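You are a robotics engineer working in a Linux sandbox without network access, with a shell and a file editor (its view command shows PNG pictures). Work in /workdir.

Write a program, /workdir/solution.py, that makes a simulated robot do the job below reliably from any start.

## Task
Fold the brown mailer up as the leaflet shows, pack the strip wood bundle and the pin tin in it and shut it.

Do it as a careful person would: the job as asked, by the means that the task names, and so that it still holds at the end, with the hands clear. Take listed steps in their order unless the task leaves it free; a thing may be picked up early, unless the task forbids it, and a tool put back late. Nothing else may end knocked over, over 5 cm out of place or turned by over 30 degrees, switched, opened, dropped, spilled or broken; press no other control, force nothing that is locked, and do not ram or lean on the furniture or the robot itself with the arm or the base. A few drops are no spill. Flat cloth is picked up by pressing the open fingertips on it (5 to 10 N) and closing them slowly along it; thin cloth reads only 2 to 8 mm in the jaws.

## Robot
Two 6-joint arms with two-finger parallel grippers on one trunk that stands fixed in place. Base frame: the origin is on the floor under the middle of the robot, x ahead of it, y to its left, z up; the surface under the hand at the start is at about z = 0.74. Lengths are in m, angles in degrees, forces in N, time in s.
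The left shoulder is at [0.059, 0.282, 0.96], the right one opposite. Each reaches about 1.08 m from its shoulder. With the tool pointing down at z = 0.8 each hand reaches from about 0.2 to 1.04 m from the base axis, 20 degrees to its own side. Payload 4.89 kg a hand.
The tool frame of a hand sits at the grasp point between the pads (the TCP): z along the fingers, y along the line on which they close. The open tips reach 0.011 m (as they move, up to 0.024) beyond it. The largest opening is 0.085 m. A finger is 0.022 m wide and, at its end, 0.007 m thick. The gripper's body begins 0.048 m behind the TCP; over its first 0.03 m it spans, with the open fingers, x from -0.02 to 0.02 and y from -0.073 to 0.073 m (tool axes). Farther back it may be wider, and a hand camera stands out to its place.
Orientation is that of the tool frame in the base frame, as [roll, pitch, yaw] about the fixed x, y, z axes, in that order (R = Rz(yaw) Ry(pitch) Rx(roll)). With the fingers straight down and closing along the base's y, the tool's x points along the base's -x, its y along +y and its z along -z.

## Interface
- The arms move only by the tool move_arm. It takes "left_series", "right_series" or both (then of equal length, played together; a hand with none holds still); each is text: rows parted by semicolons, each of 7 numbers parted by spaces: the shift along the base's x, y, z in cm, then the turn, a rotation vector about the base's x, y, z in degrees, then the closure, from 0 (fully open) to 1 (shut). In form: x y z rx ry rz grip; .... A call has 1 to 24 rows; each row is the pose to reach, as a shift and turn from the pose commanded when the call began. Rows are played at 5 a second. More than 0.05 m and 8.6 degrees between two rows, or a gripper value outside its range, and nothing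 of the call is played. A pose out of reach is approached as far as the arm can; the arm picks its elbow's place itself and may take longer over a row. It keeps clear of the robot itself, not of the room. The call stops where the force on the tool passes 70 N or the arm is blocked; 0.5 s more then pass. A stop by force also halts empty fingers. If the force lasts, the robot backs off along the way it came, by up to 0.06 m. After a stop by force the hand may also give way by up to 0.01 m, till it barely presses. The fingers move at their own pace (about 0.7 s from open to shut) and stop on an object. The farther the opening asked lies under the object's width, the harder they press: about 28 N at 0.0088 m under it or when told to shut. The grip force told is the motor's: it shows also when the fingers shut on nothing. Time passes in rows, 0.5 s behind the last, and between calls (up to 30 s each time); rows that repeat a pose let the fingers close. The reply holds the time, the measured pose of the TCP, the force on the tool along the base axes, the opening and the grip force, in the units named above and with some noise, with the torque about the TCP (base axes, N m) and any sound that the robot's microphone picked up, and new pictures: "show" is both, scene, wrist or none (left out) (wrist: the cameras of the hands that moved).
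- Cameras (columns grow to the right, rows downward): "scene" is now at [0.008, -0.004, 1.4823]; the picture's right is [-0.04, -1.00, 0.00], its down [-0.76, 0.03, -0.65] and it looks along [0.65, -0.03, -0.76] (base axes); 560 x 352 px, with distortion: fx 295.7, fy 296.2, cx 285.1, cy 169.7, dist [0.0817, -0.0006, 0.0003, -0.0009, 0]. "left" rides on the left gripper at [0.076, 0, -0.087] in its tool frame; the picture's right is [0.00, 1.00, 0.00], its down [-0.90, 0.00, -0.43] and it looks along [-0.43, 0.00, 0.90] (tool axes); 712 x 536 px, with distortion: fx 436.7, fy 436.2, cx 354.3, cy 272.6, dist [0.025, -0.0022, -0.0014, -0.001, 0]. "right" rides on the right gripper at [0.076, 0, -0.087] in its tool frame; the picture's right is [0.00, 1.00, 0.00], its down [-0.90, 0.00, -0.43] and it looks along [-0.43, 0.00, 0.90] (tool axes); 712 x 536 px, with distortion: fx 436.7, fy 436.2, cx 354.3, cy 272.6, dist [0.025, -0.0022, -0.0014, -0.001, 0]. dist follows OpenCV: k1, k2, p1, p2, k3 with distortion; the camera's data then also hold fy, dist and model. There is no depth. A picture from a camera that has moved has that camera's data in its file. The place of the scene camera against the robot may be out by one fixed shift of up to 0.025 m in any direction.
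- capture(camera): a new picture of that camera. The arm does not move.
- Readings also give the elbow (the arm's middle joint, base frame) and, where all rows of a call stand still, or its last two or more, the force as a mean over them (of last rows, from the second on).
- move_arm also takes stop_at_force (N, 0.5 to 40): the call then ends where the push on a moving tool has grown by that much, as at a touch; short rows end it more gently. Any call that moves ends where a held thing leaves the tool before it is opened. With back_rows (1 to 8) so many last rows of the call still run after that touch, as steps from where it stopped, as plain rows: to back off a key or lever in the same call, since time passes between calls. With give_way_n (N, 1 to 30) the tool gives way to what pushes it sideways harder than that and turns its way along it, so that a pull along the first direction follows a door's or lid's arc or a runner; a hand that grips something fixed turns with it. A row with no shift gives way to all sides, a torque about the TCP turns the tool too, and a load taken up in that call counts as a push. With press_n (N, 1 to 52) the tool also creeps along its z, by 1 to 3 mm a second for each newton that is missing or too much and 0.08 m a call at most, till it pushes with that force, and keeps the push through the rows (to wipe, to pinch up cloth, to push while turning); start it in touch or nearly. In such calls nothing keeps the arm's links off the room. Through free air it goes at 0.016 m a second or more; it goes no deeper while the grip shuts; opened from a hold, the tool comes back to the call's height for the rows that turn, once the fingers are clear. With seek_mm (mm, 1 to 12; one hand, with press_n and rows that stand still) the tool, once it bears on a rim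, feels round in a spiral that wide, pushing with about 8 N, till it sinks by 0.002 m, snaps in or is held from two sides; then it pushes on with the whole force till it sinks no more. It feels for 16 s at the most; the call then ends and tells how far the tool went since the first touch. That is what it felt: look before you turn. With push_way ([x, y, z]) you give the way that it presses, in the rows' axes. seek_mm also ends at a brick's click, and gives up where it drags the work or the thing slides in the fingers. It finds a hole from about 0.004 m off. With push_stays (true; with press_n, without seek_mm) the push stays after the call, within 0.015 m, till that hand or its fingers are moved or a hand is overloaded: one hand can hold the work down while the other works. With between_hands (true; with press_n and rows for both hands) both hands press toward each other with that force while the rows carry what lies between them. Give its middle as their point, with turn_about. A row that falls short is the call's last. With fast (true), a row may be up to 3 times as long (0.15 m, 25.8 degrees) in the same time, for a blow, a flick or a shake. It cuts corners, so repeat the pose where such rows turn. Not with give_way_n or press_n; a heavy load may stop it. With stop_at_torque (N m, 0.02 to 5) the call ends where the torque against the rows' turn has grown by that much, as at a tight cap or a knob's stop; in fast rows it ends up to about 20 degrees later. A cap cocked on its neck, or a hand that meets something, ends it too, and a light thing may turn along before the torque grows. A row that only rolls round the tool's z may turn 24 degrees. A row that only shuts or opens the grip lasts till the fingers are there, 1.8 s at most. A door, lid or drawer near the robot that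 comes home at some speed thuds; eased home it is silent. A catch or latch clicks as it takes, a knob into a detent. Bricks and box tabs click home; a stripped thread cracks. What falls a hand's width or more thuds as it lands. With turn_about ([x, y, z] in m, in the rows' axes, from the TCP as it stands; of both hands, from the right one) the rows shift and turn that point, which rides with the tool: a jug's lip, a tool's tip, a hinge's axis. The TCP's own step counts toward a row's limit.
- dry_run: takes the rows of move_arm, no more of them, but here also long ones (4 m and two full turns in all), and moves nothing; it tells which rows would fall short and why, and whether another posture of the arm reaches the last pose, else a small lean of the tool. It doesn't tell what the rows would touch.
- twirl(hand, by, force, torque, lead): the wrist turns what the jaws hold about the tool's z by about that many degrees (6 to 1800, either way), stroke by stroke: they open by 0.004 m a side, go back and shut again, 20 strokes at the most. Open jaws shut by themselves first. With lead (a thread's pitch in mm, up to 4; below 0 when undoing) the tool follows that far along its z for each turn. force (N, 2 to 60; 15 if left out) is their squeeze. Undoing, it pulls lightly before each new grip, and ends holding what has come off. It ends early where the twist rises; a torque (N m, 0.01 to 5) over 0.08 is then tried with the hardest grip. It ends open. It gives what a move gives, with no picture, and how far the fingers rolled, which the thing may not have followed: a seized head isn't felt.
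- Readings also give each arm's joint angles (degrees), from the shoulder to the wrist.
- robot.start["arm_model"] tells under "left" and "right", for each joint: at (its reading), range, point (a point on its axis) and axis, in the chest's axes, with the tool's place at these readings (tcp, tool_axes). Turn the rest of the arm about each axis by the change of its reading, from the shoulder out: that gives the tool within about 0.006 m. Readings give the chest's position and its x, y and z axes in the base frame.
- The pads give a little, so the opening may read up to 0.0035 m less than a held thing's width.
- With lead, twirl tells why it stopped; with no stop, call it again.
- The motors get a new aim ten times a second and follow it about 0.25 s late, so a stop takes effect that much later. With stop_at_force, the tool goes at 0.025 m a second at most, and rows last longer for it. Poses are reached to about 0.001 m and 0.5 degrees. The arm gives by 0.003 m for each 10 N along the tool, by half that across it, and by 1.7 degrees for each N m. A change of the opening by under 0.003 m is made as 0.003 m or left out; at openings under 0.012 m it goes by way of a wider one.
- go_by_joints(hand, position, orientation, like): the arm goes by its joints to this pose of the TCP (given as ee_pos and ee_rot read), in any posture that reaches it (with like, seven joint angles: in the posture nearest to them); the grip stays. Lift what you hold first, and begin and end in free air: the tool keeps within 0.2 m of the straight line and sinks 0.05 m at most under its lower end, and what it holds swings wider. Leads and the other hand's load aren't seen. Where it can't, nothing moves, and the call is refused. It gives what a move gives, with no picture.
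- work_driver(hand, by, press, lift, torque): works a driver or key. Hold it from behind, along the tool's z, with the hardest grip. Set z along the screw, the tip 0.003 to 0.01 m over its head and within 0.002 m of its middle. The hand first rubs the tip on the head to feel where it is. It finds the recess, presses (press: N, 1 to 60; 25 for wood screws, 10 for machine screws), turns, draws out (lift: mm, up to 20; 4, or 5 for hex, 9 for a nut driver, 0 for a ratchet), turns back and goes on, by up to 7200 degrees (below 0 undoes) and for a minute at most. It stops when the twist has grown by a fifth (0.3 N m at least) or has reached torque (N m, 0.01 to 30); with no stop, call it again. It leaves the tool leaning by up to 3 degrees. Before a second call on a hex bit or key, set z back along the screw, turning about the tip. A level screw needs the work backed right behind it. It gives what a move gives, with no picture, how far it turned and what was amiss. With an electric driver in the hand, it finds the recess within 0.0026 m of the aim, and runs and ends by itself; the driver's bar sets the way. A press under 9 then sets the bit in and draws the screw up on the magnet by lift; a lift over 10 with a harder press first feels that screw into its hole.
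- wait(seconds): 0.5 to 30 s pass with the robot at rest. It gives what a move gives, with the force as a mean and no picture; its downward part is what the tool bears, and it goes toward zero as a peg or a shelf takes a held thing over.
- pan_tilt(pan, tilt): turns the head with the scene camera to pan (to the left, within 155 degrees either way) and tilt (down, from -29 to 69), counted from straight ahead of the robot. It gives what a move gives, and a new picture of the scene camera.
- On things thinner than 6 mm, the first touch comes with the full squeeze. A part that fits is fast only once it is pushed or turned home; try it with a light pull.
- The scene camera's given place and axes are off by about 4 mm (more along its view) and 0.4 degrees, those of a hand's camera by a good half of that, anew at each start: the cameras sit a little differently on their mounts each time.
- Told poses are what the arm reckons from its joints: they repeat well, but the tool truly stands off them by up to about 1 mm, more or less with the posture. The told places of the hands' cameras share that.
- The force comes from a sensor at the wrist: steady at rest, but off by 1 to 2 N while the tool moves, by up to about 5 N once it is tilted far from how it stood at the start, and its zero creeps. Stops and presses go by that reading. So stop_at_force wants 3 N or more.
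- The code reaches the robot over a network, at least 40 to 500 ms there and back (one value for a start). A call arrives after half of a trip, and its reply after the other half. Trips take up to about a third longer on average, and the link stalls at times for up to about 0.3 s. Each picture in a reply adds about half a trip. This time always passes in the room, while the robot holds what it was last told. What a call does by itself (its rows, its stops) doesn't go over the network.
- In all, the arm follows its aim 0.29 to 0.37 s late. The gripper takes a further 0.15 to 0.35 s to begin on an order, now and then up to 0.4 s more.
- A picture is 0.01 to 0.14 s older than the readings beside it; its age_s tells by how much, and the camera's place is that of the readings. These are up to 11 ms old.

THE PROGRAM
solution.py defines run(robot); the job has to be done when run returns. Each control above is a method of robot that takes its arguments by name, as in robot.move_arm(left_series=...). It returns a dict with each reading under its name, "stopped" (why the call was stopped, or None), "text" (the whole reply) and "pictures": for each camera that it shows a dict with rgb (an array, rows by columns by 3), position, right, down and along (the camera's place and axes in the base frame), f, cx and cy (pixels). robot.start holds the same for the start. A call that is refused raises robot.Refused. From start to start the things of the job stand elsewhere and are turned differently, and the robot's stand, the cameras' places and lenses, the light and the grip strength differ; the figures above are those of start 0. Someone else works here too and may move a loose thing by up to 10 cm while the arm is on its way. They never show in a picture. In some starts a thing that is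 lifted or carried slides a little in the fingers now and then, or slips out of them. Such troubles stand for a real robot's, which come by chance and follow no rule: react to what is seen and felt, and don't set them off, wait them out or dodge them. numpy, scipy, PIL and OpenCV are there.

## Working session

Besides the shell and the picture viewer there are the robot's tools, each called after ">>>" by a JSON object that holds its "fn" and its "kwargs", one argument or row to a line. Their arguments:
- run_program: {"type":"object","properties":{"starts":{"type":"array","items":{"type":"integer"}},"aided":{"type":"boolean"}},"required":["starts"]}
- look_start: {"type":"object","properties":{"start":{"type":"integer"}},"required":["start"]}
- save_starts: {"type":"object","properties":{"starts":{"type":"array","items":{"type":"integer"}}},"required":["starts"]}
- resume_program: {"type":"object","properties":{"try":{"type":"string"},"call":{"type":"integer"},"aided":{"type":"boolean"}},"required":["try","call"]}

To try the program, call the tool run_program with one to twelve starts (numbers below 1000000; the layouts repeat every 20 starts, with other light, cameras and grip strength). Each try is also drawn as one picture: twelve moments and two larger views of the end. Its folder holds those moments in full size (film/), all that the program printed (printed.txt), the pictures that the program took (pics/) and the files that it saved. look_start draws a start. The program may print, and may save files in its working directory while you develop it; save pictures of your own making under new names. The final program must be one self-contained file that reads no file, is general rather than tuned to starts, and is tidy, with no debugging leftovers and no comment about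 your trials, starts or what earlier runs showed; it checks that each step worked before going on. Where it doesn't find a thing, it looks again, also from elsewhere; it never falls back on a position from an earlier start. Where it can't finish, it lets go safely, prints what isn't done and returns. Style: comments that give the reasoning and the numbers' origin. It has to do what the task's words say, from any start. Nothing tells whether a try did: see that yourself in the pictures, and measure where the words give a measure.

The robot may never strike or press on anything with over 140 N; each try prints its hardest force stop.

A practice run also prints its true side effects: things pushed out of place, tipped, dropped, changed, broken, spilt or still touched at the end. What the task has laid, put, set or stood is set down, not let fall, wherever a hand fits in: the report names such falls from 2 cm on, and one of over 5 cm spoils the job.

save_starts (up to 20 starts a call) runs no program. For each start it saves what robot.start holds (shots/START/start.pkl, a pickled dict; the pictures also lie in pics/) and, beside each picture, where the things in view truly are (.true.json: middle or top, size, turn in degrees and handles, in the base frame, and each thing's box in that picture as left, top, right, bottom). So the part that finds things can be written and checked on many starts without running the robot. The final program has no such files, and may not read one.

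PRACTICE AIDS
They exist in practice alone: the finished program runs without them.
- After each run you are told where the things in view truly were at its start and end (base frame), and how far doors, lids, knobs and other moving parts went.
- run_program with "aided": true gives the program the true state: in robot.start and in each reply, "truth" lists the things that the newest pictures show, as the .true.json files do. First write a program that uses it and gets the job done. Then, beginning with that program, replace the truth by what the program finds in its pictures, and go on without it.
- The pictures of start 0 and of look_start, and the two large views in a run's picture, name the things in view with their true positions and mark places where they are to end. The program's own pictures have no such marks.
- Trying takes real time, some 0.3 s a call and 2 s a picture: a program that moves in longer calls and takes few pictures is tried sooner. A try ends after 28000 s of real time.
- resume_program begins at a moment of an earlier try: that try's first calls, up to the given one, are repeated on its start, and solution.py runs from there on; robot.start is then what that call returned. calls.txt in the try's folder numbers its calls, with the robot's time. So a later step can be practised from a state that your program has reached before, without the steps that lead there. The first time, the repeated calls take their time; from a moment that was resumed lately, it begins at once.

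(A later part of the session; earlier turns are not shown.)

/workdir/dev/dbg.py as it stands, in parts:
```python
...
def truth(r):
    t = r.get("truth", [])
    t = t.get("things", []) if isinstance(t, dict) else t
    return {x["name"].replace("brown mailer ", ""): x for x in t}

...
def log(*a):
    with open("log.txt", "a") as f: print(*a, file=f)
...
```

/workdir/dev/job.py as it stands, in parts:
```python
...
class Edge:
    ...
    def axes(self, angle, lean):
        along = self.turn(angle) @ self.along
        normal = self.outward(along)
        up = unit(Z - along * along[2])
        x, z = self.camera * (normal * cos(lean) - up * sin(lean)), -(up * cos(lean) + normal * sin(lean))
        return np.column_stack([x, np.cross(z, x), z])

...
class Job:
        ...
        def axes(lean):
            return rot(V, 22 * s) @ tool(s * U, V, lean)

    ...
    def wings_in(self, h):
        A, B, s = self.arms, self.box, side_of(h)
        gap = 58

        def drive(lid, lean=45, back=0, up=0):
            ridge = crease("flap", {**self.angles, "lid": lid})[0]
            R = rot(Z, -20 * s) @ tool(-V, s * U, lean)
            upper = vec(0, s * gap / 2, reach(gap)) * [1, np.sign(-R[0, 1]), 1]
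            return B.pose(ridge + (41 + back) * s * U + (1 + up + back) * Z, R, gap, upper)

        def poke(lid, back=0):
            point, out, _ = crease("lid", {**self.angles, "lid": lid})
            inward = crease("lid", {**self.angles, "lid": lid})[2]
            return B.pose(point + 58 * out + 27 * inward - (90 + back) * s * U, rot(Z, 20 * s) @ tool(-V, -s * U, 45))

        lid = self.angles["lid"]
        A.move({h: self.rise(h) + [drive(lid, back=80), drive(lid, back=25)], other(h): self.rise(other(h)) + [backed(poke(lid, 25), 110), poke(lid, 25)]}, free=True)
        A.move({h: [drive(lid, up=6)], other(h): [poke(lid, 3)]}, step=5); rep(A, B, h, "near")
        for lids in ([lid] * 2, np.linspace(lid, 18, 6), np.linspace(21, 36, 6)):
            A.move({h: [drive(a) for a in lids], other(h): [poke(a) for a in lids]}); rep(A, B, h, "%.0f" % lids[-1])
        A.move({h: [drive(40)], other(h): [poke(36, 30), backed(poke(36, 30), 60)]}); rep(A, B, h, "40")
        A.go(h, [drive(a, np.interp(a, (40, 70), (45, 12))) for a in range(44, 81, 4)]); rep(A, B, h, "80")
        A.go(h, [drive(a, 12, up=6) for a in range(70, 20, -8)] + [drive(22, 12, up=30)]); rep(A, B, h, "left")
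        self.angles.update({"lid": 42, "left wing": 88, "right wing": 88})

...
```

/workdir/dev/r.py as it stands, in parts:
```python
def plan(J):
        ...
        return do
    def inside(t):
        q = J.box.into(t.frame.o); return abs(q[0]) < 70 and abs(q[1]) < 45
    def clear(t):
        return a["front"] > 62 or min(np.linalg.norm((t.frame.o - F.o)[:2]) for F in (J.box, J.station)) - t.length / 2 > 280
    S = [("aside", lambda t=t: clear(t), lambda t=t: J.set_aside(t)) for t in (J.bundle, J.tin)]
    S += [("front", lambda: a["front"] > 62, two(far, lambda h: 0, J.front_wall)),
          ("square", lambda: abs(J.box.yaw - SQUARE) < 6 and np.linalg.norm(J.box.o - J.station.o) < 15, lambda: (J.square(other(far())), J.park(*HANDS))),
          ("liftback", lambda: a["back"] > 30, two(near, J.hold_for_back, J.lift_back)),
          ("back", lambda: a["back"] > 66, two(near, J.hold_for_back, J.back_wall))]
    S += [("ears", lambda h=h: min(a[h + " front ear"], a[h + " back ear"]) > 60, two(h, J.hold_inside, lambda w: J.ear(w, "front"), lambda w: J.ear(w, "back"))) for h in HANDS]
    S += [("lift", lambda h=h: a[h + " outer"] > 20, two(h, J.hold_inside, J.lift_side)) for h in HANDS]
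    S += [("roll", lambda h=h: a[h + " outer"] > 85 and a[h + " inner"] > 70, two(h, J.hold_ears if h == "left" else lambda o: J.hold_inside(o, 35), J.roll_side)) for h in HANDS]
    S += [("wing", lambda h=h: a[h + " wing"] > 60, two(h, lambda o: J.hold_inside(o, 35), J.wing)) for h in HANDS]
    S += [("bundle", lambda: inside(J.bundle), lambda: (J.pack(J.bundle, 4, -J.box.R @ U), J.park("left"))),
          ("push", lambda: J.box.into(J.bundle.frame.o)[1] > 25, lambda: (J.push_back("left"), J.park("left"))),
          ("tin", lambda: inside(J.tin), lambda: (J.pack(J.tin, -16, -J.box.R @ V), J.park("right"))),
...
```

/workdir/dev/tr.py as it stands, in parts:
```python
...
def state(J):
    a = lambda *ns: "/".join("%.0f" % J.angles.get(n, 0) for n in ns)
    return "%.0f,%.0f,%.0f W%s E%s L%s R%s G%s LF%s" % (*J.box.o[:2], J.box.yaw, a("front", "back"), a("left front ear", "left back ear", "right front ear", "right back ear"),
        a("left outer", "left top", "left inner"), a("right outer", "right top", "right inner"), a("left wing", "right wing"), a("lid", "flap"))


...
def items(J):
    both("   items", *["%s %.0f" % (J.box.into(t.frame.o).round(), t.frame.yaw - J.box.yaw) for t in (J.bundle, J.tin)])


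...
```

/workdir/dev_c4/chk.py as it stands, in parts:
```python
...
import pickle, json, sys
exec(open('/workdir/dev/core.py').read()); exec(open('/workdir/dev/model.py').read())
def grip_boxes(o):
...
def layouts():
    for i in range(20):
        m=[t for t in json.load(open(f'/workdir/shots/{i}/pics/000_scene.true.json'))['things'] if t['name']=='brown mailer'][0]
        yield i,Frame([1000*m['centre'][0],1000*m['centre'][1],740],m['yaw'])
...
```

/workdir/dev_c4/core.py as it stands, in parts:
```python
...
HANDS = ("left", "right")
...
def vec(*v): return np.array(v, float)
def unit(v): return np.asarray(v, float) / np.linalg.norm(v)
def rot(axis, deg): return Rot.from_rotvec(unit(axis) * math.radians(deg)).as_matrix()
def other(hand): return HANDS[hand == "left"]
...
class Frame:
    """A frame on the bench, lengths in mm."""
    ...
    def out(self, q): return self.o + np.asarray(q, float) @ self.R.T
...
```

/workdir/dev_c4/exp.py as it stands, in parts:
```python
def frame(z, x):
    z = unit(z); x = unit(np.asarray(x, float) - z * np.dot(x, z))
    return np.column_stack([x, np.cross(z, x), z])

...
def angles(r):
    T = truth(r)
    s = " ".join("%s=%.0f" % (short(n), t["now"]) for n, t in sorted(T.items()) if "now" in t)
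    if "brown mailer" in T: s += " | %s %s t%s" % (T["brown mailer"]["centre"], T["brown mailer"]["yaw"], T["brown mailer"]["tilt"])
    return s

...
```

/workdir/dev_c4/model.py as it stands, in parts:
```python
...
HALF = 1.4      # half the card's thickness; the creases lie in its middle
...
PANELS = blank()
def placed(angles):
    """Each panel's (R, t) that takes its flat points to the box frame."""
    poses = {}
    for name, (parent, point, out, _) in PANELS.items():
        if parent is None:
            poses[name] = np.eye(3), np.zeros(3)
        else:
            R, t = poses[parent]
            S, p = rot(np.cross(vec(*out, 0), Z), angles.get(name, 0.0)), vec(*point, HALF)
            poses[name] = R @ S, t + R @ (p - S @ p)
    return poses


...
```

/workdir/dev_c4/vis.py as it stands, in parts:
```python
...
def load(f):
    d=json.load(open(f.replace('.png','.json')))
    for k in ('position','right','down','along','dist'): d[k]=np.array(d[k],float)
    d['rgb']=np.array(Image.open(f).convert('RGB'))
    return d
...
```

View /workdir/tmp/a.png

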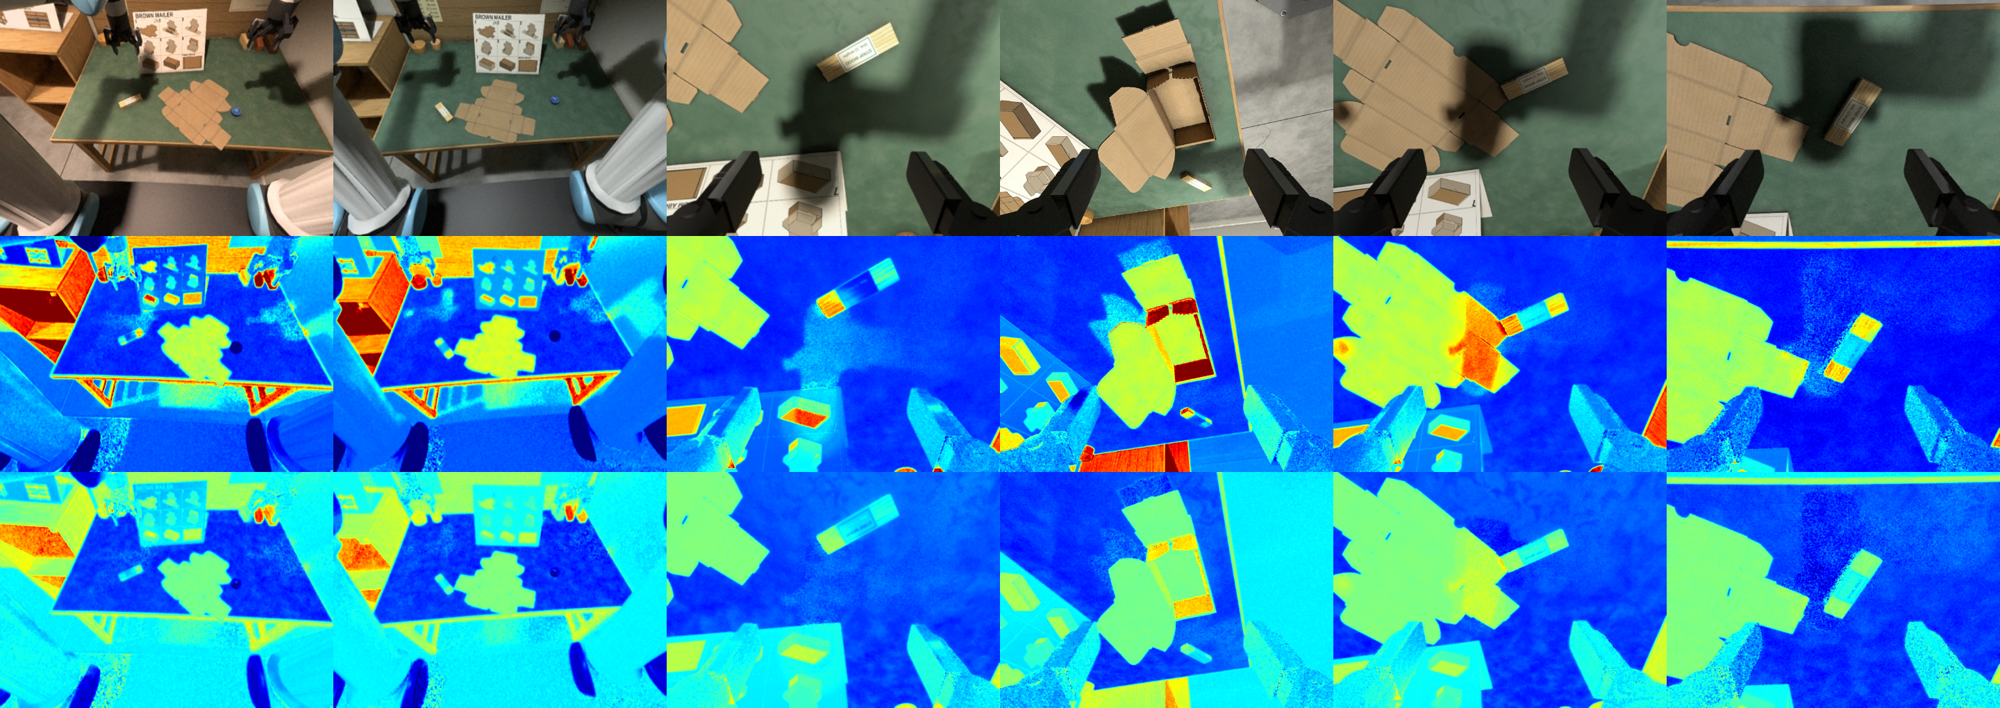

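```bash
cd /workdir && python3 - <<'E'
s=open('dev/core.py').read()
s=s.replace('def rot(axis, deg): return Rot.from_rotvec(unit(axis) * math.radians(deg)).as_matrix()','def rot(axis, deg): return cv2.Rodrigues(unit(axis) * math.radians(deg))[0]')
open('dev/core.py','w').write(s)
s=open('dev/model.py').read()
s=s.replace('rot(np.cross(vec(*out, 0), Z), angles.get(name, 0.0))','rot((out[1], -out[0], 0), angles.get(name, 0.0))')
s+='''

def prism(outline, height):
    return vec(*[(u, v, z) for u, v in outline for z in (0, height)])


SLABS = {name: prism(outline, 2 * HALF) for name, (_, _, _, outline) in PANELS.items()}
HINGES = list(PANELS)[1:]


def slabs(box, angles):
    """The corners of each panel, in the base frame."""
    return [box.out(SLABS[name] @ R.T + t) for name, (R, t) in placed(angles).items()]
'''
open('dev/model.py','w').write(s)
E
cat > dev/see.py <<'E'


# ---------------------------------------------------------------- seeing
class Picture:
    """A picture freed of its lens's distortion, with maps from -1 (no) to 1 (yes) of what each pixel shows."""

    def __init__(self, camera, shot, error):
        self.camera, self.error = camera, error
        self.place, self.axes = 1000 * vec(*shot["position"]), vec(shot["right"], shot["down"], shot["along"])
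        self.lens = vec((shot["f"], 0, shot["cx"]), (0, shot.get("fy", shot["f"]), shot["cy"]), (0, 0, 1))
        raw = np.asarray(shot["rgb"], np.float32)
        grid = cv2.initUndistortRectifyMap(self.lens, vec(*shot.get("dist", [0] * 5)), None, self.lens, raw.shape[1::-1], cv2.CV_32F)
        rgb = cv2.remap(raw, *grid, cv2.INTER_LINEAR, borderMode=cv2.BORDER_REPLICATE)
        self.seen = np.zeros(raw.shape[:2], np.uint8)
        self.seen[3:-3, 3:-3] = 1
        if camera in HANDS:
            self.seen[self.fill([(finger - CAMERA) @ CAMERA_AXES.T @ self.axes + self.place for finger in FINGERS]) > 0] = 0
        coarse = np.log(cv2.blur(rgb, (9, 9)) + 6)
        green = coarse @ (-0.5, 1, -0.5)
        table = np.median(coarse[green > np.percentile(green, 88)], axis=0)
        r, g, b = cv2.split(np.log(cv2.GaussianBlur(rgb, (0, 0), 0.6) + 6) - table)
        self.light = g
        self.maps = {name: np.clip(value, -1, 1) * self.seen for name, value in (
            ("card", np.minimum((r - b - 0.33) / 0.15, (r - g - 0.22) / 0.12)),
            ("bare", (0.17 - r + g) / 0.1),
            ("blue", (b - (r + g) / 2 - 0.3) / 0.2))}

    def project(self, points, error=None):
        error = self.error if error is None else error
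        q = ((points - self.place) @ self.axes.T - error[:3]) @ cv2.Rodrigues(np.radians(error[3:]))[0] @ self.lens.T
        return q[..., :2] / np.maximum(q[..., 2:], 5)

    def ground(self, pixels, z):
        """Where the rays through these pixels meet the level z."""
        place = self.place + self.error[:3] @ self.axes
        rays = np.c_[pixels, np.ones(len(pixels))] @ np.linalg.inv(self.lens).T @ cv2.Rodrigues(np.radians(self.error[3:]))[0].T @ self.axes
        return place + rays * (z - place[2]) / rays[:, 2:]

    def fill(self, solids):
        return paint(self.seen.shape, [self.project(solid) for solid in solids])

    def score(self, clue, solids):
        return cv2.sumElems(cv2.bitwise_and(self.maps[clue], self.maps[clue], mask=self.fill(solids)))[0]

    def outline(self, shapes):
        """Points on the common outline of convex shapes, as weights of their corners, and the outward normals there."""
        mask, pixels = paint(self.seen.shape, shapes), np.concatenate(shapes)
        weights, normals, first = [], [], 0
        for shape in shapes:
            hull = first + cv2.convexHull(shape.astype(np.float32), returnPoints=False)[:, 0]
            first += len(shape)
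            for a, b in zip(hull, np.roll(hull, -1)):
                along = pixels[b] - pixels[a]
                n = int(min(np.linalg.norm(along), 600) / 4)
                if n:
                    w = np.zeros((n, len(pixels)))
                    w[:, b] = (np.arange(n) + 0.5) / n
                    w[:, a] = 1 - w[:, b]
                    weights.append(w)
                    normals.append(np.tile(unit((along[1], -along[0])), (n, 1)))
        weights, normals = np.concatenate(weights), np.concatenate(normals)
        across = (weights @ pixels)[:, None] + normals[:, None] * vec(-4, 2, 4)[:, None]
        keep = (sample(mask, across)[:, 1:].max(1) == 0) & (sample(self.seen, across).min(1) > 0)
        return weights[keep], normals[keep]

    def border(self, clue, points, normals, most):
        """How far along the normals the clue ends, and how plainly (0 to 1)."""
        steps = np.arange(-most - 3, most + 3.1, 0.5)
        lines = points[:, None] + normals[:, None] * steps[:, None]
        sideways = normals[:, None, ::-1] * (1, -1)
        profile = np.mean([sample(self.maps[clue], lines + k * sideways) for k in (-1.3, 0, 1.3)], axis=0)
        windows = np.lib.stride_tricks.sliding_window_view(profile, 13, axis=1)
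        inner, outer = windows[..., :4].mean(2), windows[..., 9:].mean(2)
        drop = windows[..., :6].mean(2) - windows[..., 7:].mean(2) - 0.5 * (steps[6:-6] / most) ** 2
        each, best = np.arange(len(points)), drop.argmax(1)
        inner, outer = inner[each, best], outer[each, best]
        share = (windows[each, best, 4:9].mean(1) - outer) / np.maximum(inner - outer, 0.5)
        return steps[6 + best] + 2.5 * (share - 0.5), np.clip(np.minimum(inner, -outer) * 2, 0, 1)


def paint(size, shapes):
    mask = np.zeros(size, np.uint8)
    for shape in shapes:
        cv2.fillConvexPoly(mask, cv2.convexHull(np.round(16 * np.clip(shape, -3000, 3000)).astype(np.int32)), 1, shift=4)
    return mask


def sample(image, pixels):
    return cv2.remap(image, np.ascontiguousarray(pixels, np.float32), None, cv2.INTER_LINEAR)


def fit(pictures, clue, shapes, start, spread, reaches=(12, 8, 5, 3, 3)):
    """The figures near `start` (give or take `spread`) with which shapes(figures) match the clue's outline in the pictures,
    and the share of the outline that is then found in its place."""
    x = start = np.asarray(start, float)
    for most in reaches:
        now = shapes(x)
        nudged = [shapes(x + 0.05 * nudge) for nudge in np.eye(len(x))]
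        slopes, misses, plain = [], [], []
        for k, picture in enumerate(pictures):
            pixels = np.concatenate(now[k])
            weights, normals = picture.outline(now[k])
            if len(weights):
                miss, sure = picture.border(clue, weights @ pixels, normals, most)
                slopes.append(np.column_stack([np.sum(weights @ (np.concatenate(n[k]) - pixels) * normals, axis=1) / 0.05 for n in nudged]))
                misses.append(miss)
                plain.append(sure)
        if not slopes:
            return x, 0.0
        slopes, misses, plain = map(np.concatenate, (slopes, misses, plain))
        change, hold = np.zeros(len(x)), np.asarray(spread, float) ** -2
        for _ in range(4):
            trust = plain / (1 + ((misses - slopes @ change) / (0.3 * most)) ** 2) / 4
            change = np.linalg.solve(slopes.T * trust @ slopes + np.diag(hold), slopes.T @ (trust * misses) + hold * (start - x))
        x = x + change
    return x, float(np.mean((plain > 0.5) & (np.abs(misses - slopes @ change) < 2)))


def plan_view(picture, clue, z):
    """The clue's map as it falls on the level z, on the cells of BENCH."""
    return sample(picture.maps[clue], picture.project(np.dstack([BENCH, np.full(BENCH.shape[:2], z)])))


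def locate(picture, box, angles):
    """The mailer's frame to about a cell, wherever it lies: its outline at each turn is slid over the plan view."""
    view, found = plan_view(picture, "card", box.o[2]), []
    r = 400 // CELL
    view = np.pad(view, r)
    for yaw in range(-180, 180, 4):
        shapes = [(picture.ground(picture.project(slab), box.o[2]) - box.o)[:, :2] / CELL + r for slab in slabs(Frame(box.o, yaw), angles)]
        mask = paint((2 * r + 1, 2 * r + 1), shapes)
        _, best, _, cell = cv2.minMaxLoc(cv2.matchTemplate(view, 2 * mask.astype(np.float32) - cv2.dilate(mask, np.ones((9, 9))), cv2.TM_CCORR))
        found.append((best, yaw, cell))
    _, yaw, (i, j) = max(found)
    return Frame((*BENCH[j, i], box.o[2]), yaw)


CAMERA = vec(76, 0, -87)
CAMERA_AXES = vec((0, 1, 0), (-0.902, 0, -0.431), (-0.431, 0, 0.902))
FINGERS = [vec(*[(x * w, s * y, z) for x in (-1, 1) for w, ys, z in ((13, (36, 54), 16), (20, (36, 85), -45)) for y in ys]) for s in (-1, 1)]
CELL = 5
BENCH = np.dstack(np.meshgrid(np.arange(200, 1000, CELL), np.arange(-700, 700, CELL))).astype(float)


class Eyes:
    def __init__(self, robot):
        self.robot = robot
        self.errors = {camera: np.zeros(6) for camera in ("scene", *HANDS)}

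    def capture(self, camera):
        return Picture(camera, self.robot.capture(camera=camera)["pictures"][camera], self.errors[camera])

    def calibrate(self, pictures, box, angles):
        cameras = list(self.errors)

        def shapes(x):
            solids = slabs(Frame((x[0], x[1], box.o[2]), x[2]), angles)
            errors = dict(zip(cameras, x[3:].reshape(-1, 6)))
            return [[picture.project(solid, errors[picture.camera]) for solid in solids] for picture in pictures]

        spread = [30, 30, 5] + [15] * 3 + [0.5] * 3 + ([2.5] * 3 + [0.3] * 3) * 2
        x, match = fit(pictures, "card", shapes, np.r_[box.o[:2], box.yaw, np.zeros(18)], spread)
        for camera, error in zip(cameras, x[3:].reshape(-1, 6)):
            self.errors[camera][:] = error
        return Frame((x[0], x[1], box.o[2]), x[2]), match


def refine(pictures, box, angles, spread, reaches=(12, 8, 5, 3, 3)):
    def shapes(x):
        solids = slabs(Frame((x[0], x[1], box.o[2]), x[2]), dict(zip(HINGES, x[3:])))
        return [[picture.project(solid) for solid in solids] for picture in pictures]

    x, match = fit(pictures, "card", shapes, [*box.o[:2], box.yaw] + [angles[name] for name in HINGES], [10, 10, 3] + [spread[name] for name in HINGES], reaches)
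    return Frame((x[0], x[1], box.o[2]), x[2]), dict(zip(HINGES, x[3:])), match
E
cat > dev/off.py <<'E'
# offline helpers for perception
import json, glob, time, sys, re, os, pickle
from PIL import Image
for f in ('core','model','see'): exec(open(f'/workdir/dev/{f}.py').read())
def shot(f):
    d=json.load(open(f.replace('.png','.json'))); d['rgb']=np.array(Image.open(f).convert('RGB')); return d
def pic(f,eyes=None):
    c=f[:-4].split('_')[-1]; s=shot(f); p=Picture(c,s,eyes.errors[c] if eyes else np.zeros(6))
    p.rgb=cv2.undistort(s['rgb'],p.lens,np.array(s['dist'],float)); return p
def overlay(p,solids,clue='card',k=2):
    im=cv2.resize((255*(p.rgb/255)**.7).astype(np.uint8),None,fx=k,fy=k,interpolation=cv2.INTER_CUBIC)
    im[cv2.resize(p.seen,None,fx=k,fy=k,interpolation=cv2.INTER_NEAREST)==0]//=2
    sh=[p.project(s) for s in solids]; w,n=p.outline(sh); P=w@np.concatenate(sh); m,s=p.border(clue,P,n,4)
    for q,nn,a,b in zip(P,n,m,s):
        c=(0,0,255) if b<.5 else (0,255,0) if abs(a)<.8 else (255,0,0) if a>0 else (255,255,0)
        cv2.circle(im,tuple(np.round((q+.5)*k-.5).astype(int).tolist()),1,c,-1)
    return im
def true_box(i):
    m=[t for t in json.load(open(f'/workdir/shots/{i}/pics/000_scene.true.json'))['things'] if t['name']=='brown mailer'][0]
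    return Frame([1000*m['centre'][0],1000*m['centre'][1],740],m['yaw'])
FLAT={n:0. for n in HINGES}
E
cat > tmp/p1.py <<'E'
exec(open('/workdir/dev/off.py').read())
for i in range(20):
    t=time.time(); p=pic(f'/workdir/shots/{i}/pics/000_scene.png'); B=locate(p,Frame((550,0,740),-90),FLAT); t=time.time()-t
    B2,a,m=refine([p],B,FLAT,{n:.1 for n in HINGES},(6,4,3)); T=true_box(i)
    print(i,(B.o-T.o)[:2],B.yaw-T.yaw,(B2.o-T.o)[:2].round(),round(B2.yaw-T.yaw,1),'%.2f %.2fs'%(m,t))
E
python3 tmp/p1.py
```

```text
0 [30.  9.] 1.0 [27. 11.] 0.1 0.91 0.23s
1 [28.  2.] -1.0 [24.  1.] 0.1 0.92 0.20s
2 [  3. -17.] -1.0 [  1. -17.] -0.5 0.94 0.19s
3 [13. -4.] -2.0 [ 9. -5.] -0.5 0.92 0.19s
4 [15. 12.] 0.0 [13. 11.] -0.5 0.98 0.19s
5 [13. -2.] 2.0 [11.  0.] 0.8 0.90 0.20s
6 [16. -1.] 0.0 [14. -2.] 0.1 0.92 0.19s
7 [ 26. -10.] -2.0 [ 23. -11.] -0.3 0.98 0.18s
8 [40.  0.] 1.0 [39.  1.] -0.1 0.99 0.19s
9 [ 1. -8.] -1.0 [-2. -8.] -0.4 0.84 0.19s
10 [ 7. -6.] -1.0 [ 2. -8.] 0.3 0.98 0.18s
11 [ 30. -11.] -1.0 [ 28. -12.] -0.3 0.97 0.19s
12 [2. 7.] 1.0 [ 5. 10.] 0.2 0.77 0.18s
13 [3. 3.] 0.0 [2. 4.] 0.1 1.00 0.18s
14 [27. -4.] 2.0 [25. -3.] 0.3 0.95 0.18s
15 [ 2. 13.] 1.0 [-1. 13.] -0.3 1.00 0.18s
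16 [17.  1.] 0.0 [15. -0.] 0.1 1.00 0.18s
17 [10.  9.] 0.0 [ 9. 10.] 0.6 0.96 0.18s
18 [ 0. -2.] -1.0 [ 2. -5.] -0.6 0.76 0.18s
19 [ 3. 14.] -3.0 [-0. 12.] -1.3 0.83 0.18s
```

```bash
cd /workdir && cat > tmp/p2.py <<'E'
exec(open('/workdir/dev/off.py').read())
run=sys.argv[1]; D=f'/workdir/runs/{run}/pics/'
fs=sorted(glob.glob(D+'*.png')); fs=[f for f in fs if not os.path.basename(f).startswith('000')]
W=[f for f in fs if 'scene' not in f]; E=Eyes(None)
ps=[pic(f,E) for f in W[:4]]; sc=pic([f for f in fs if 'scene' in f][1],E)
B0=locate(sc,Frame((550,0,740),-90),FLAT); B=locate(ps[2],B0,FLAT)
E.errors['scene'][:3]=sc.axes@(B.o-B0.o)
t=time.time(); B,m=E.calibrate(ps+[sc],B,FLAT); print(B.o,B.yaw,m,time.time()-t, true_box(int(run.split('start')[1])%20).o)
for c,e in E.errors.items(): print(c,e.round(2))
for p in ps: b,a,m=refine([p],B,FLAT,{n:.01 for n in HINGES},(3,3)); print((b.o-B.o).round(2),round(b.yaw-B.yaw,2),m)
pickle.dump(E.errors,open(f'/workdir/tmp/cal_{run}.pkl','wb'))
Image.fromarray(overlay(ps[3],slabs(B,FLAT),k=3)[:1150,300:1900]).save('/workdir/tmp/a.png')
E
python3 tmp/p2.py 040_start0; python3 tmp/p2.py 041_start10;  python3 tmp/p2.py 041_start14
```

```text
[6.15282244e+02 2.48519053e-01 7.40000000e+02] -133.30277692723882 0.7529319781078968 0.2362048625946045 [615.   1. 740.]
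scene [ 9.02 16.48  2.5  -0.25  0.19  0.18]
left [-0.98 -2.45 -1.27  0.04 -0.05 -0.05]
right [-0.76 -0.25 -2.41 -0.12 -0.13  0.18]
[-0.2 -0.2  0. ] 0.01 0.9514925373134329
[-1.17 -0.08  0.  ] 0.11 0.17363344051446947
[ 0.24 -0.07  0.  ] 0.05 0.940959409594096
[0.28 0.21 0.  ] -0.08 0.9421965317919075
[697.11157798  57.55013241 740.        ] -130.72883381582437 0.7507936507936508 0.22585749626159668 [698.  56. 740.]
scene [-7.05  1.52  4.16 -0.04 -0.11  0.05]
left [-0.03  0.56 -0.39 -0.12  0.15  0.21]
right [-3.34  0.85  0.51 -0.29 -0.05  0.07]
[0.08 0.02 0.  ] -0.03 0.9400749063670412
[ 0.35 -0.01  0.  ] 0.21 0.18971061093247588
[-0.02  0.    0.  ] 0.02 0.9039145907473309
[-0.03 -0.02  0.  ] -0.0 0.9418604651162791
[426.77293552 -46.22522922 740.        ] -94.11683995466738 0.7996832937450514 0.22587943077087402 [428. -46. 740.]
scene [ 0.43 19.63  4.76 -0.24 -0.03  0.24]
left [ 0.78 -2.23  2.26 -0.3   0.    0.21]
right [-2.54  1.66 -4.58  0.03 -0.08  0.21]
[ 0.06 -0.08  0.  ] 0.04 0.954225352112676
[-0.2  -0.55  0.  ] -0.06 0.24482758620689654
[-0.04  0.18  0.  ] -0.05 0.9634551495016611
[-0.09  0.04  0.  ] 0.02 0.9635761589403974
```

View /workdir/tmp/a.png

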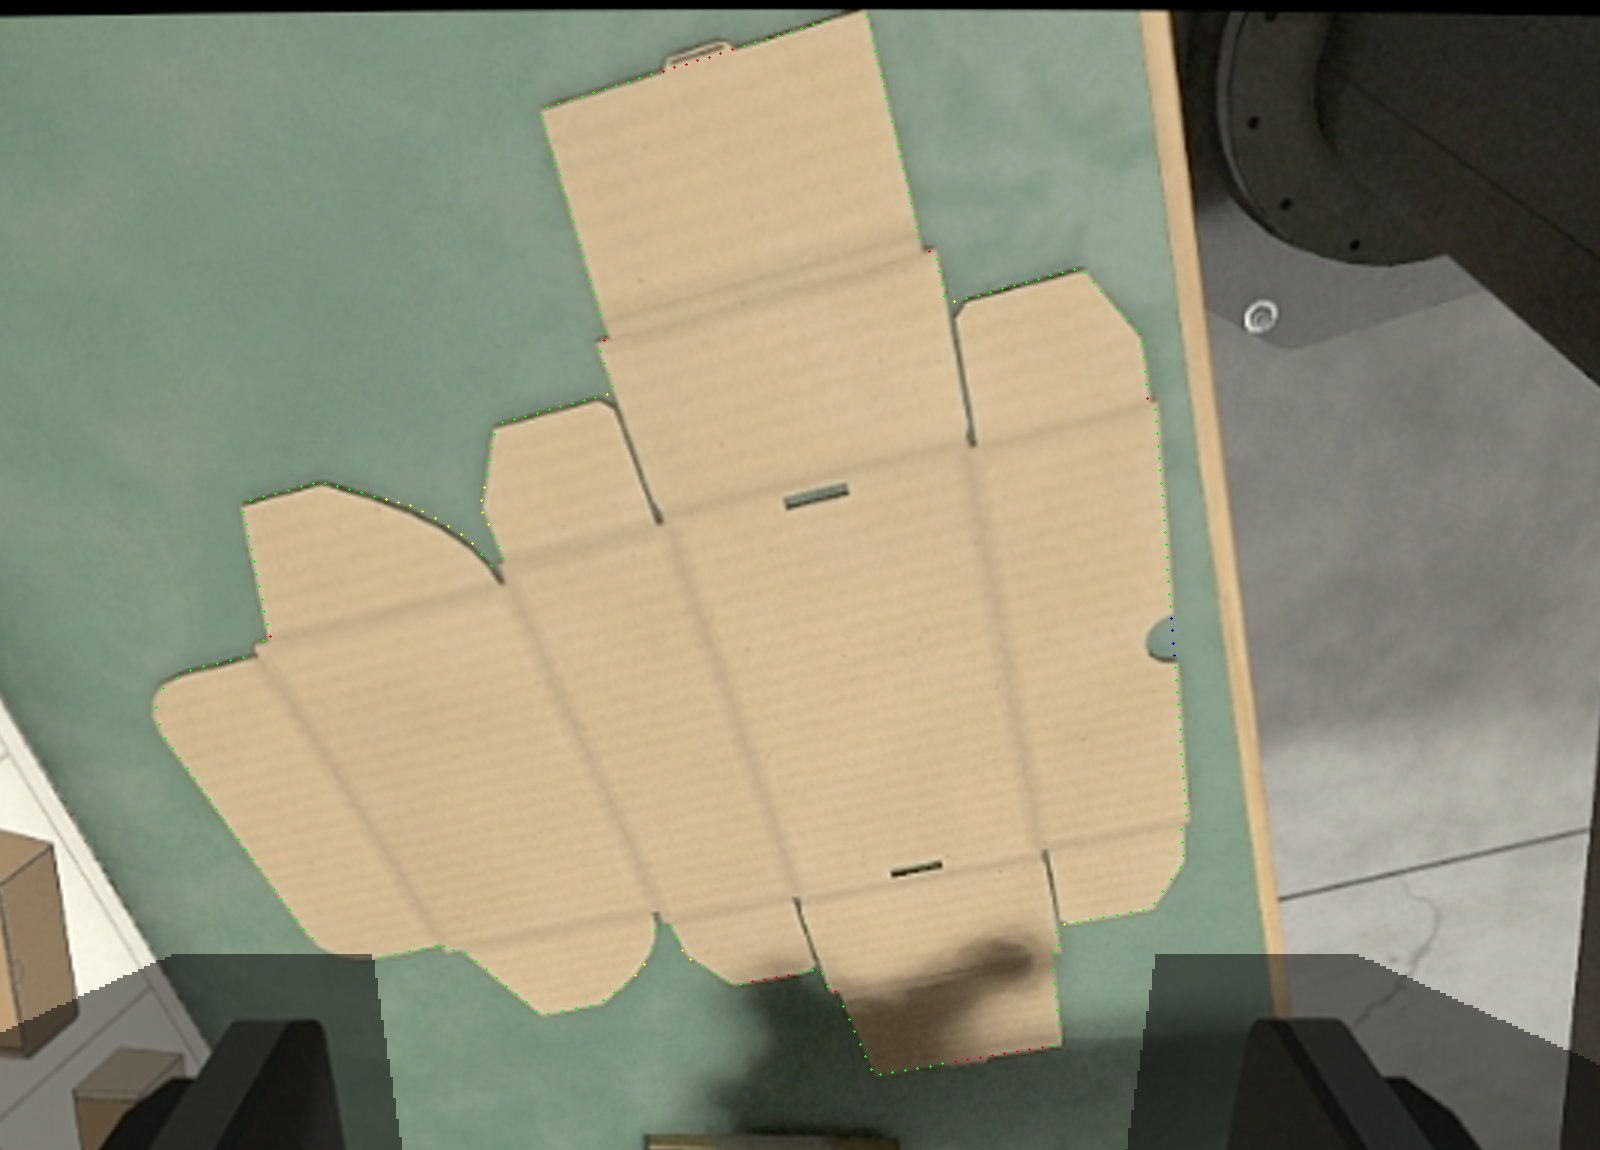

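```bash
cd /workdir && cat > tmp/p3.py <<'E'
exec(open('/workdir/dev/off.py').read())
ims=[]
for run in ('041_start14','041_start10'):
    E=Eyes(None); E.errors=pickle.load(open(f'/workdir/tmp/cal_{run}.pkl','rb'))
    p=pic(f'/workdir/runs/{run}/pics/005_right.png',E)
    ims.append(np.vstack([p.rgb,np.dstack([(127+127*p.maps['card']).astype(np.uint8)]*3)])); print(p.rgb[[100,250,250],[100,350,600]])
Image.fromarray(np.hstack(ims)).save('/workdir/tmp/a.png')
E
python3 tmp/p3.py
```

```text
[[ 72  91  73]
 [112 125  93]
 [ 50  39  22]]
[[ 75  93  73]
 [203 171 126]
 [ 52  42  27]]
```

View /workdir/tmp/a.png

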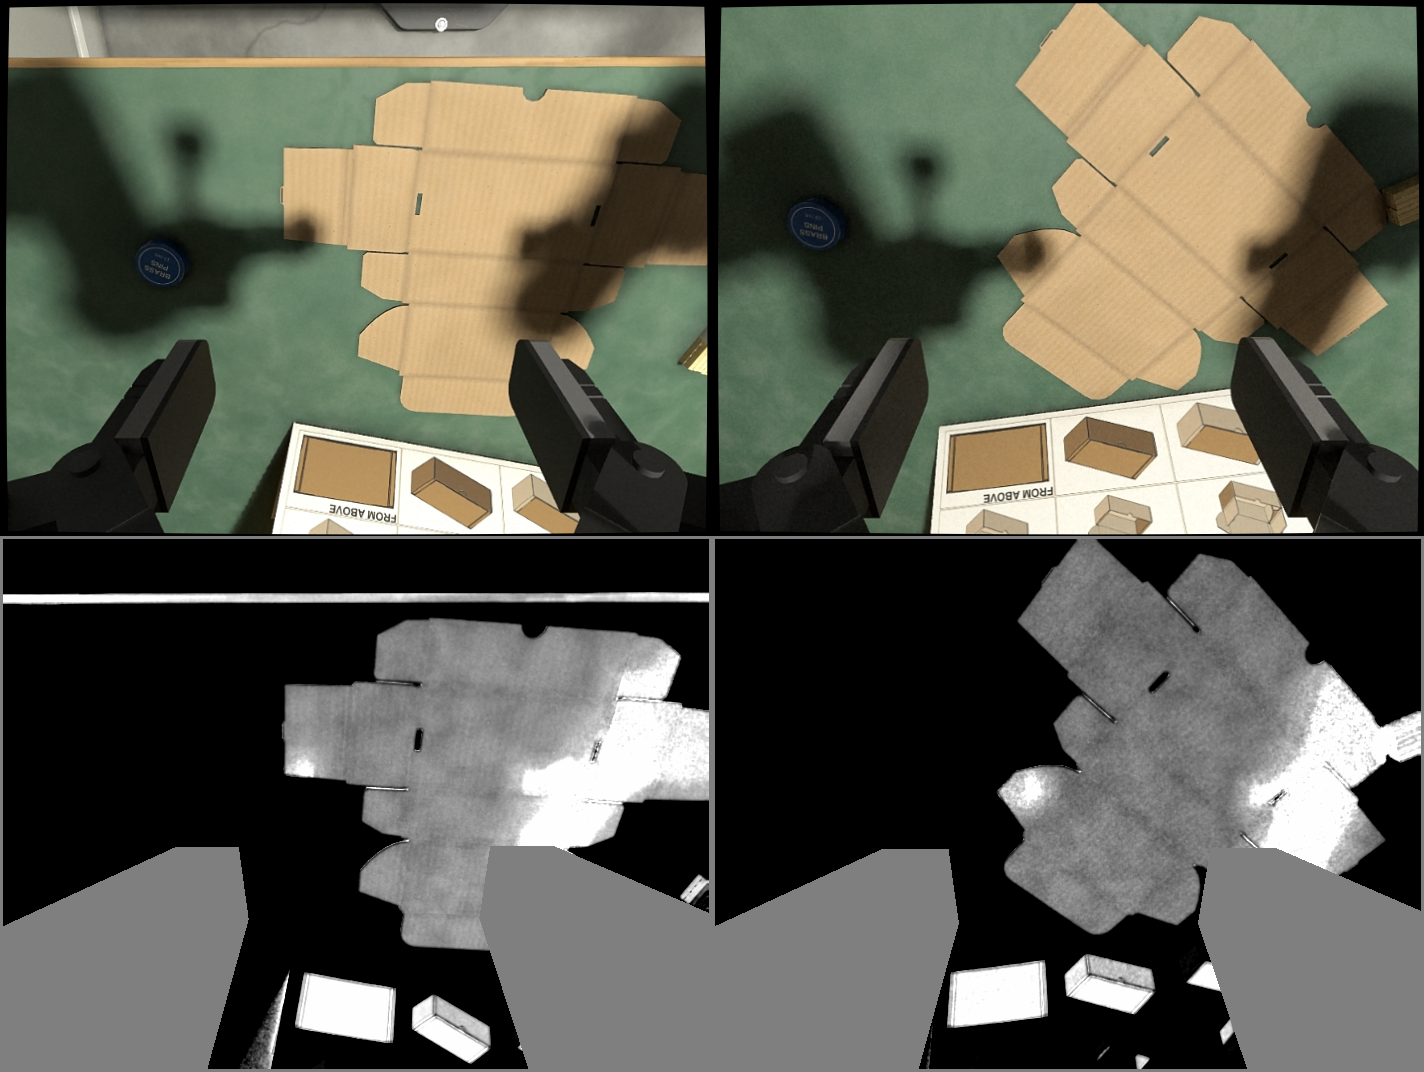

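```bash
cd /workdir && python3 - <<'E'
s=open('dev/see.py').read()
s=s.replace('''        coarse = np.log(cv2.blur(rgb, (9, 9)) + 6)
        green = coarse @ (-0.5, 1, -0.5)
        table = np.median(coarse[green > np.percentile(green, 88)], axis=0)
''','''        coarse = cv2.blur(rgb, (9, 9))[::4, ::4]
        green = np.log(coarse + 100) @ (-0.7, 1, -0.3)
        table = np.log(np.median(coarse[green > np.percentile(green, 85)], axis=0) + 6)
''').replace('''        self.light = g
''','''        self.light = g
        self.DEBUG = r, g, b, table
''')
open('dev/see.py','w').write(s)
E
cat > tmp/p4.py <<'E'
exec(open('/workdir/dev/off.py').read())
L=[(i,f) for i in range(20) for f in glob.glob(f'/workdir/shots/{i}/pics/*.png')]+[(int(r[9:]),f) for r in ('040_start0','041_start10','041_start14') for f in sorted(glob.glob(f'/workdir/runs/{r}/pics/00*.png'))[3:]]
R=[]
for i,f in L:
    p=pic(f); B=true_box(i); m=p.fill(slabs(B,FLAT)); k=np.ones((13,13),np.uint8)
    inn=(cv2.erode(m,k)>0)&(p.seen>0); r,g,b,t=p.DEBUG
    if inn.sum()<800: continue
    rb=cv2.blur(r-b,(3,3)); rg=cv2.blur(r-g,(3,3))
    ring=(cv2.dilate(m,np.ones((61,61),np.uint8))>0)&(cv2.dilate(m,k)==0)&(rg<.18)&(p.seen>0)
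    R.append([*np.percentile(rb[inn],(10,50)),*np.percentile(rg[inn],(10,50)),*np.percentile(rb[ring],(50,97)),*np.percentile(rg[ring],(50,97)),np.exp(t[1])])
    if R[-1][0]<.42 or R[-1][2]<.32: print(f[-36:],np.round(R[-1],2))
print(len(R)); print(np.round(np.percentile(R,(0,10,50,90,100),axis=0),2))
E
python3 tmp/p4.py
```

```text
/workdir/shots/7/pics/000_right.png [3.7000e-01 4.0000e-01 3.3000e-01 3.5000e-01 2.0000e-02 4.0000e-02
 6.0000e-02 9.0000e-02 1.4655e+02]
79
[[ 3.7000e-01  4.0000e-01  3.3000e-01  3.5000e-01 -1.0000e-02  2.0000e-02
  -0.0000e+00  4.0000e-02  9.1840e+01]
 [ 4.4000e-01  4.6000e-01  3.7000e-01  3.8000e-01 -0.0000e+00  3.0000e-02
   1.0000e-02  5.0000e-02  1.0096e+02]
 [ 4.6000e-01  4.8000e-01  3.8000e-01  3.9000e-01  1.0000e-02  1.5000e-01
   2.0000e-02  8.0000e-02  1.2168e+02]
 [ 5.5000e-01  5.7000e-01  3.9000e-01  4.0000e-01  8.0000e-02  2.7000e-01
   4.0000e-02  1.4000e-01  1.3783e+02]
 [ 8.2000e-01  8.3000e-01  4.3000e-01  4.4000e-01  3.4000e-01  4.6000e-01
   6.0000e-02  1.5000e-01  1.5578e+02]]
```

```bash
cd /workdir && python3 - <<'E'
s=open('dev/see.py').read()
s=s.replace('np.minimum((r - b - 0.33) / 0.15, (r - g - 0.22) / 0.12)','np.minimum((r - b - 0.26) / 0.12, (r - g - 0.21) / 0.1)')
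s=s.replace("        self.DEBUG = r, g, b, table\n","")
s=s.replace("((13, (36, 54), 16), (20, (36, 85), -45))","((12, (39, 52), 14), (18, (39, 80), -45))")
s+='''

def swing(pictures, box, guesses, names):
    """Each named crease is tried over its whole swing, from each guess: the angles that cover most card and least else."""
    def worth(angles):
        solids = slabs(box, angles)
        return sum(picture.score("card", solids) for picture in pictures) - 3 * sum(abs(angles[name] - guesses[0][name]) for name in names)

    results = []
    for angles in guesses:
        for steps in (np.arange(-120, 121, 10), np.arange(-8, 9, 4)):
            for name in names:
                angles = max(({**angles, name: angles[name] + step} for step in steps if -90 <= angles[name] + step <= 125), key=worth)
        results.append(angles)
    return max(results, key=worth)
'''
open('dev/see.py','w').write(s)
E
python3 tmp/p2.py 040_start0 | head -1; python3 tmp/p2.py 041_start10;  python3 tmp/p2.py 041_start14
cat > tmp/p5.py <<'E'
exec(open('/workdir/dev/off.py').read())
run=sys.argv[1]; D=f'/workdir/runs/{run}/pics/'
E=Eyes(None); E.errors=pickle.load(open(f'/workdir/tmp/cal_{run}.pkl','rb'))
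fs=sorted(glob.glob(D+'*_left.png'))[1:]
pairs=[(f,D+'%03d_right.png'%(int(os.path.basename(f)[:3])+1)) for f in fs]; pairs=[p for p in pairs if os.path.exists(p[1])]
lines=[l for l in open(f'/workdir/runs/{run}/log.txt') if re.search(r' W-?\d+/',l)]
EXP={'front':{'front':88,'left front ear':-39,'right front ear':-39},'liftback':{'back':44,'lid':1},'back':{'back':85,'lid':-36,'left back ear':-39,'right back ear':-39},
 'ears':{'H front ear':83,'H back ear':83,'front':79,'back':76},'lift':{'H outer':40,'H top':1,'H inner':1},'roll':{'H outer':90,'H top':90,'H inner':90,'front':90,'back':90,'H front ear':90,'H back ear':90},
 'wing':{'H wing':78},'flap':{'lid':5,'flap':57},'wings':{'lid':42,'left wing':88,'right wing':88},'tuck':{'lid':91,'flap':88}}
a=dict(FLAT); B=true_box(int(run.split('start')[1])%20); seen=[]; ims=[]
def st(B,a):
    f=lambda *ns:"/".join("%.0f"%a[n] for n in ns)
    return "%.1f,%.1f,%.1f W%s E%s L%s R%s G%s LF%s"%(*B.o[:2],B.yaw,f("front","back"),f("left front ear","left back ear","right front ear","right back ear"),f("left outer","left top","left inner"),f("right outer","right top","right inner"),f("left wing","right wing"),f("lid","flap"))
for k,(pr,l) in enumerate(zip(pairs,lines)):
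    tag=l.split()[1]; h=HANDS[tag in seen]; seen.append(tag)
    if k<2: continue
    if tag=='square': B=Frame((min(B.o[0],610),np.clip(B.o[1],-120,120),740),-90)
    ex={n.replace('H',h):v for n,v in EXP.get(tag,{}).items()}
    if tag=='front' and k<2: ex={}
    t=time.time(); ps=[pic(f,E) for f in pr]; t1=time.time()
    a=swing(ps,B,[{**a,**ex},a],list(ex)); t2=time.time()
    spread={n:8 if n in ex or abs(a[n])>5 else .7 for n in HINGES}
    B,a,m=refine(ps,B,a,spread)
    print(l.rstrip()); print('   %.2f %.1f %.1f %.1f'%(m,t1-t,t2-t1,time.time()-t2),st(B,a))
    ims.append([overlay(p,slabs(B,a)) for p in ps])
if len(sys.argv)>2: Image.fromarray(np.vstack([np.hstack([i[:900,250:1200] for i in ims[int(k)]]) for k in sys.argv[2:]])).save('/workdir/tmp/a.png')
E
python3 tmp/p5.py 041_start14; python3 tmp/p5.py 041_start10 -4 -1
```

```text
[6.14589390e+02 4.67300417e-01 7.40000000e+02] -133.46420220461476 0.9348484848484848 0.24112510681152344 [615.   1. 740.]
[696.88207327  57.4823762  740.        ] -130.68470241969047 0.9398782343987824 0.2197279930114746 [698.  56. 740.]
scene [-7.31 -0.18 17.65 -0.15 -0.12  0.05]
left [ 0.13  1.03  1.6  -0.01  0.1   0.15]
right [-2.66  0.53  1.88 -0.24 -0.09  0.01]
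[0.22 0.17 0.  ] -0.02 0.9436619718309859
[ 0.06 -0.04  0.  ] 0.03 0.9287833827893175
[-0.12  0.15  0.  ] -0.05 0.9305555555555556
[-0.14 -0.11  0.  ] -0.0 0.9510086455331412
[426.2974593  -46.51028239 740.        ] -94.10690210988332 0.9620743034055728 0.21733641624450684 [428. -46. 740.]
scene [-0.46 19.11 14.55 -0.32 -0.    0.18]
left [ 0.87 -2.86  3.7  -0.3  -0.05  0.22]
right [-1.68  0.16 -2.91 -0.01 -0.14  0.2 ]
[0.13 0.03 0.  ] 0.0 0.962457337883959
[ 0.01 -0.3   0.  ] 0.06 0.9593220338983051
[-0.16  0.3   0.  ] -0.07 0.9607843137254902
[-0.15 -0.02  0.  ] 0.0 0.9611650485436893
  24 aside    428,-46,-94 W0/-0 E-0/0/-0/0 L-0/-0/-0 R-0/-0/-0 G0/0 LF-0/-0
   0.96 0.1 0.0 0.1 426.1,-46.6,-94.1 W0/0 E0/0/-0/-0 L0/0/0 R-0/-0/-0 G-0/0 LF-0/-0
  70 front    430,-46,-95 W90/-0 E-40/0/-40/0 L0/-0/-0 R0/0/-0 G0/0 LF-0/-0
   0.97 0.1 1.2 0.1 428.6,-46.4,-95.5 W90/0 E-40/0/-39/0 L0/0/0 R-0/-0/0 G-0/0 LF-0/-0
 115 liftback 430,-46,-95 W90/44 E-40/0/-40/0 L0/-0/-0 R0/0/-0 G0/1 LF1/-0
   0.95 0.0 0.9 0.1 428.6,-46.6,-95.4 W90/43 E-40/0/-40/-0 L0/-0/-0 R-0/-0/-0 G-0/0 LF1/-0
 151 back     430,-46,-95 W90/87 E-40/-39/-40/-39 L0/-0/-0 R0/0/-0 G0/1 LF-35/0
   0.96 0.1 1.7 0.1 428.8,-46.6,-95.4 W90/81 E-40/-41/-40/-41 L0/-0/-0 R-0/0/0 G0/0 LF-34/0
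 188 ears     430,-46,-95 W90/87 E83/82/-40/-39 L0/-0/-0 R0/0/-0 G0/1 LF-35/0
   0.95 0.1 1.4 0.1 429.1,-46.7,-95.3 W81/80 E83/81/-39/-40 L0/-0/-0 R-0/-0/0 G0/1 LF-35/0
 223 ears     431,-46,-95 W90/87 E83/82/-40/81 L0/-0/-0 R0/0/-0 G0/1 LF-35/0
   0.95 0.1 1.5 0.1 429.2,-46.8,-95.4 W81/70 E83/81/-39/84 L0/-0/-0 R-0/0/0 G0/1 LF-34/0
  25 aside    698,56,-131 W0/-0 E-0/0/-0/0 L-0/-0/-0 R-0/-0/-0 G0/0 LF-0/0
   0.97 0.1 0.0 0.1 696.9,57.5,-130.7 W-0/0 E-0/-0/-0/0 L0/-0/-0 R-0/0/0 G-0/0 LF0/-0
  73 front    699,56,-132 W88/0 E-39/0/-40/0 L0/-0/-0 R0/0/-0 G0/0 LF-0/0
   0.97 0.1 1.1 0.1 698.3,56.9,-131.7 W89/-0 E-38/-0/-39/0 L-0/-0/-0 R-0/0/0 G-0/-0 LF0/-0
  88 square   610,55,-90 W89/0 E-39/0/-40/0 L0/-0/-0 R0/0/-0 G0/0 LF-0/0
   0.97 0.1 0.0 0.1 609.2,56.8,-90.1 W89/0 E-38/-0/-39/0 L0/-0/-0 R-0/0/0 G-0/0 LF0/-0
 134 liftback 611,56,-90 W89/44 E-39/0/-40/0 L0/-0/-0 R0/-0/-0 G1/0 LF1/0
   0.94 0.1 0.9 0.1 609.4,57.1,-90.1 W88/43 E-38/-0/-39/-0 L0/-0/-0 R-0/0/0 G0/-0 LF1/-0
 170 back     611,56,-90 W89/87 E-39/-39/-40/-39 L0/-0/-0 R0/0/-0 G1/0 LF-36/-0
   0.93 0.1 1.6 0.1 609.3,57.7,-90.1 W88/82 E-38/-41/-39/-40 L0/-0/-0 R-0/0/0 G0/-0 LF-35/0
 208 ears     611,56,-90 W89/87 E83/83/-40/-39 L0/-0/-0 R0/0/-0 G1/0 LF-36/-0
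   0.92 0.1 1.4 0.1 609.5,57.8,-90.1 W80/79 E84/86/-39/-40 L0/-0/-0 R-0/0/0 G1/-0 LF-35/0
 249 ears     611,56,-90 W89/87 E83/83/82/85 L0/-0/-0 R0/0/-0 G1/0 LF-36/-0
   0.93 0.1 1.4 0.1 609.9,57.8,-90.1 W80/72 E85/85/83/88 L0/-0/-0 R-0/0/0 G1/-0 LF-35/0
 289 lift     611,56,-90 W89/87 E83/83/82/85 L40/1/1 R0/0/-0 G1/0 LF-36/-0
   0.91 0.1 1.3 0.1 610.4,57.4,-90.2 W80/72 E85/84/82/89 L40/4/-1 R-0/0/0 G1/-0 LF-35/0
 331 lift     612,56,-90 W89/87 E83/83/82/85 L40/1/1 R40/1/1 G1/0 LF-36/-0
   0.90 0.1 1.2 0.1 611.0,57.5,-90.1 W79/72 E85/84/82/90 L40/4/-1 R40/1/1 G1/-0 LF-35/0
 401 roll     613,54,-90 W90/90 E90/83/85/85 L90/91/88 R40/1/1 G1/0 LF-36/-0
   0.94 0.1 2.4 0.1 611.1,55.0,-90.2 W90/90 E91/90/79/89 L88/90/90 R29/1/1 G1/0 LF-35/0
```

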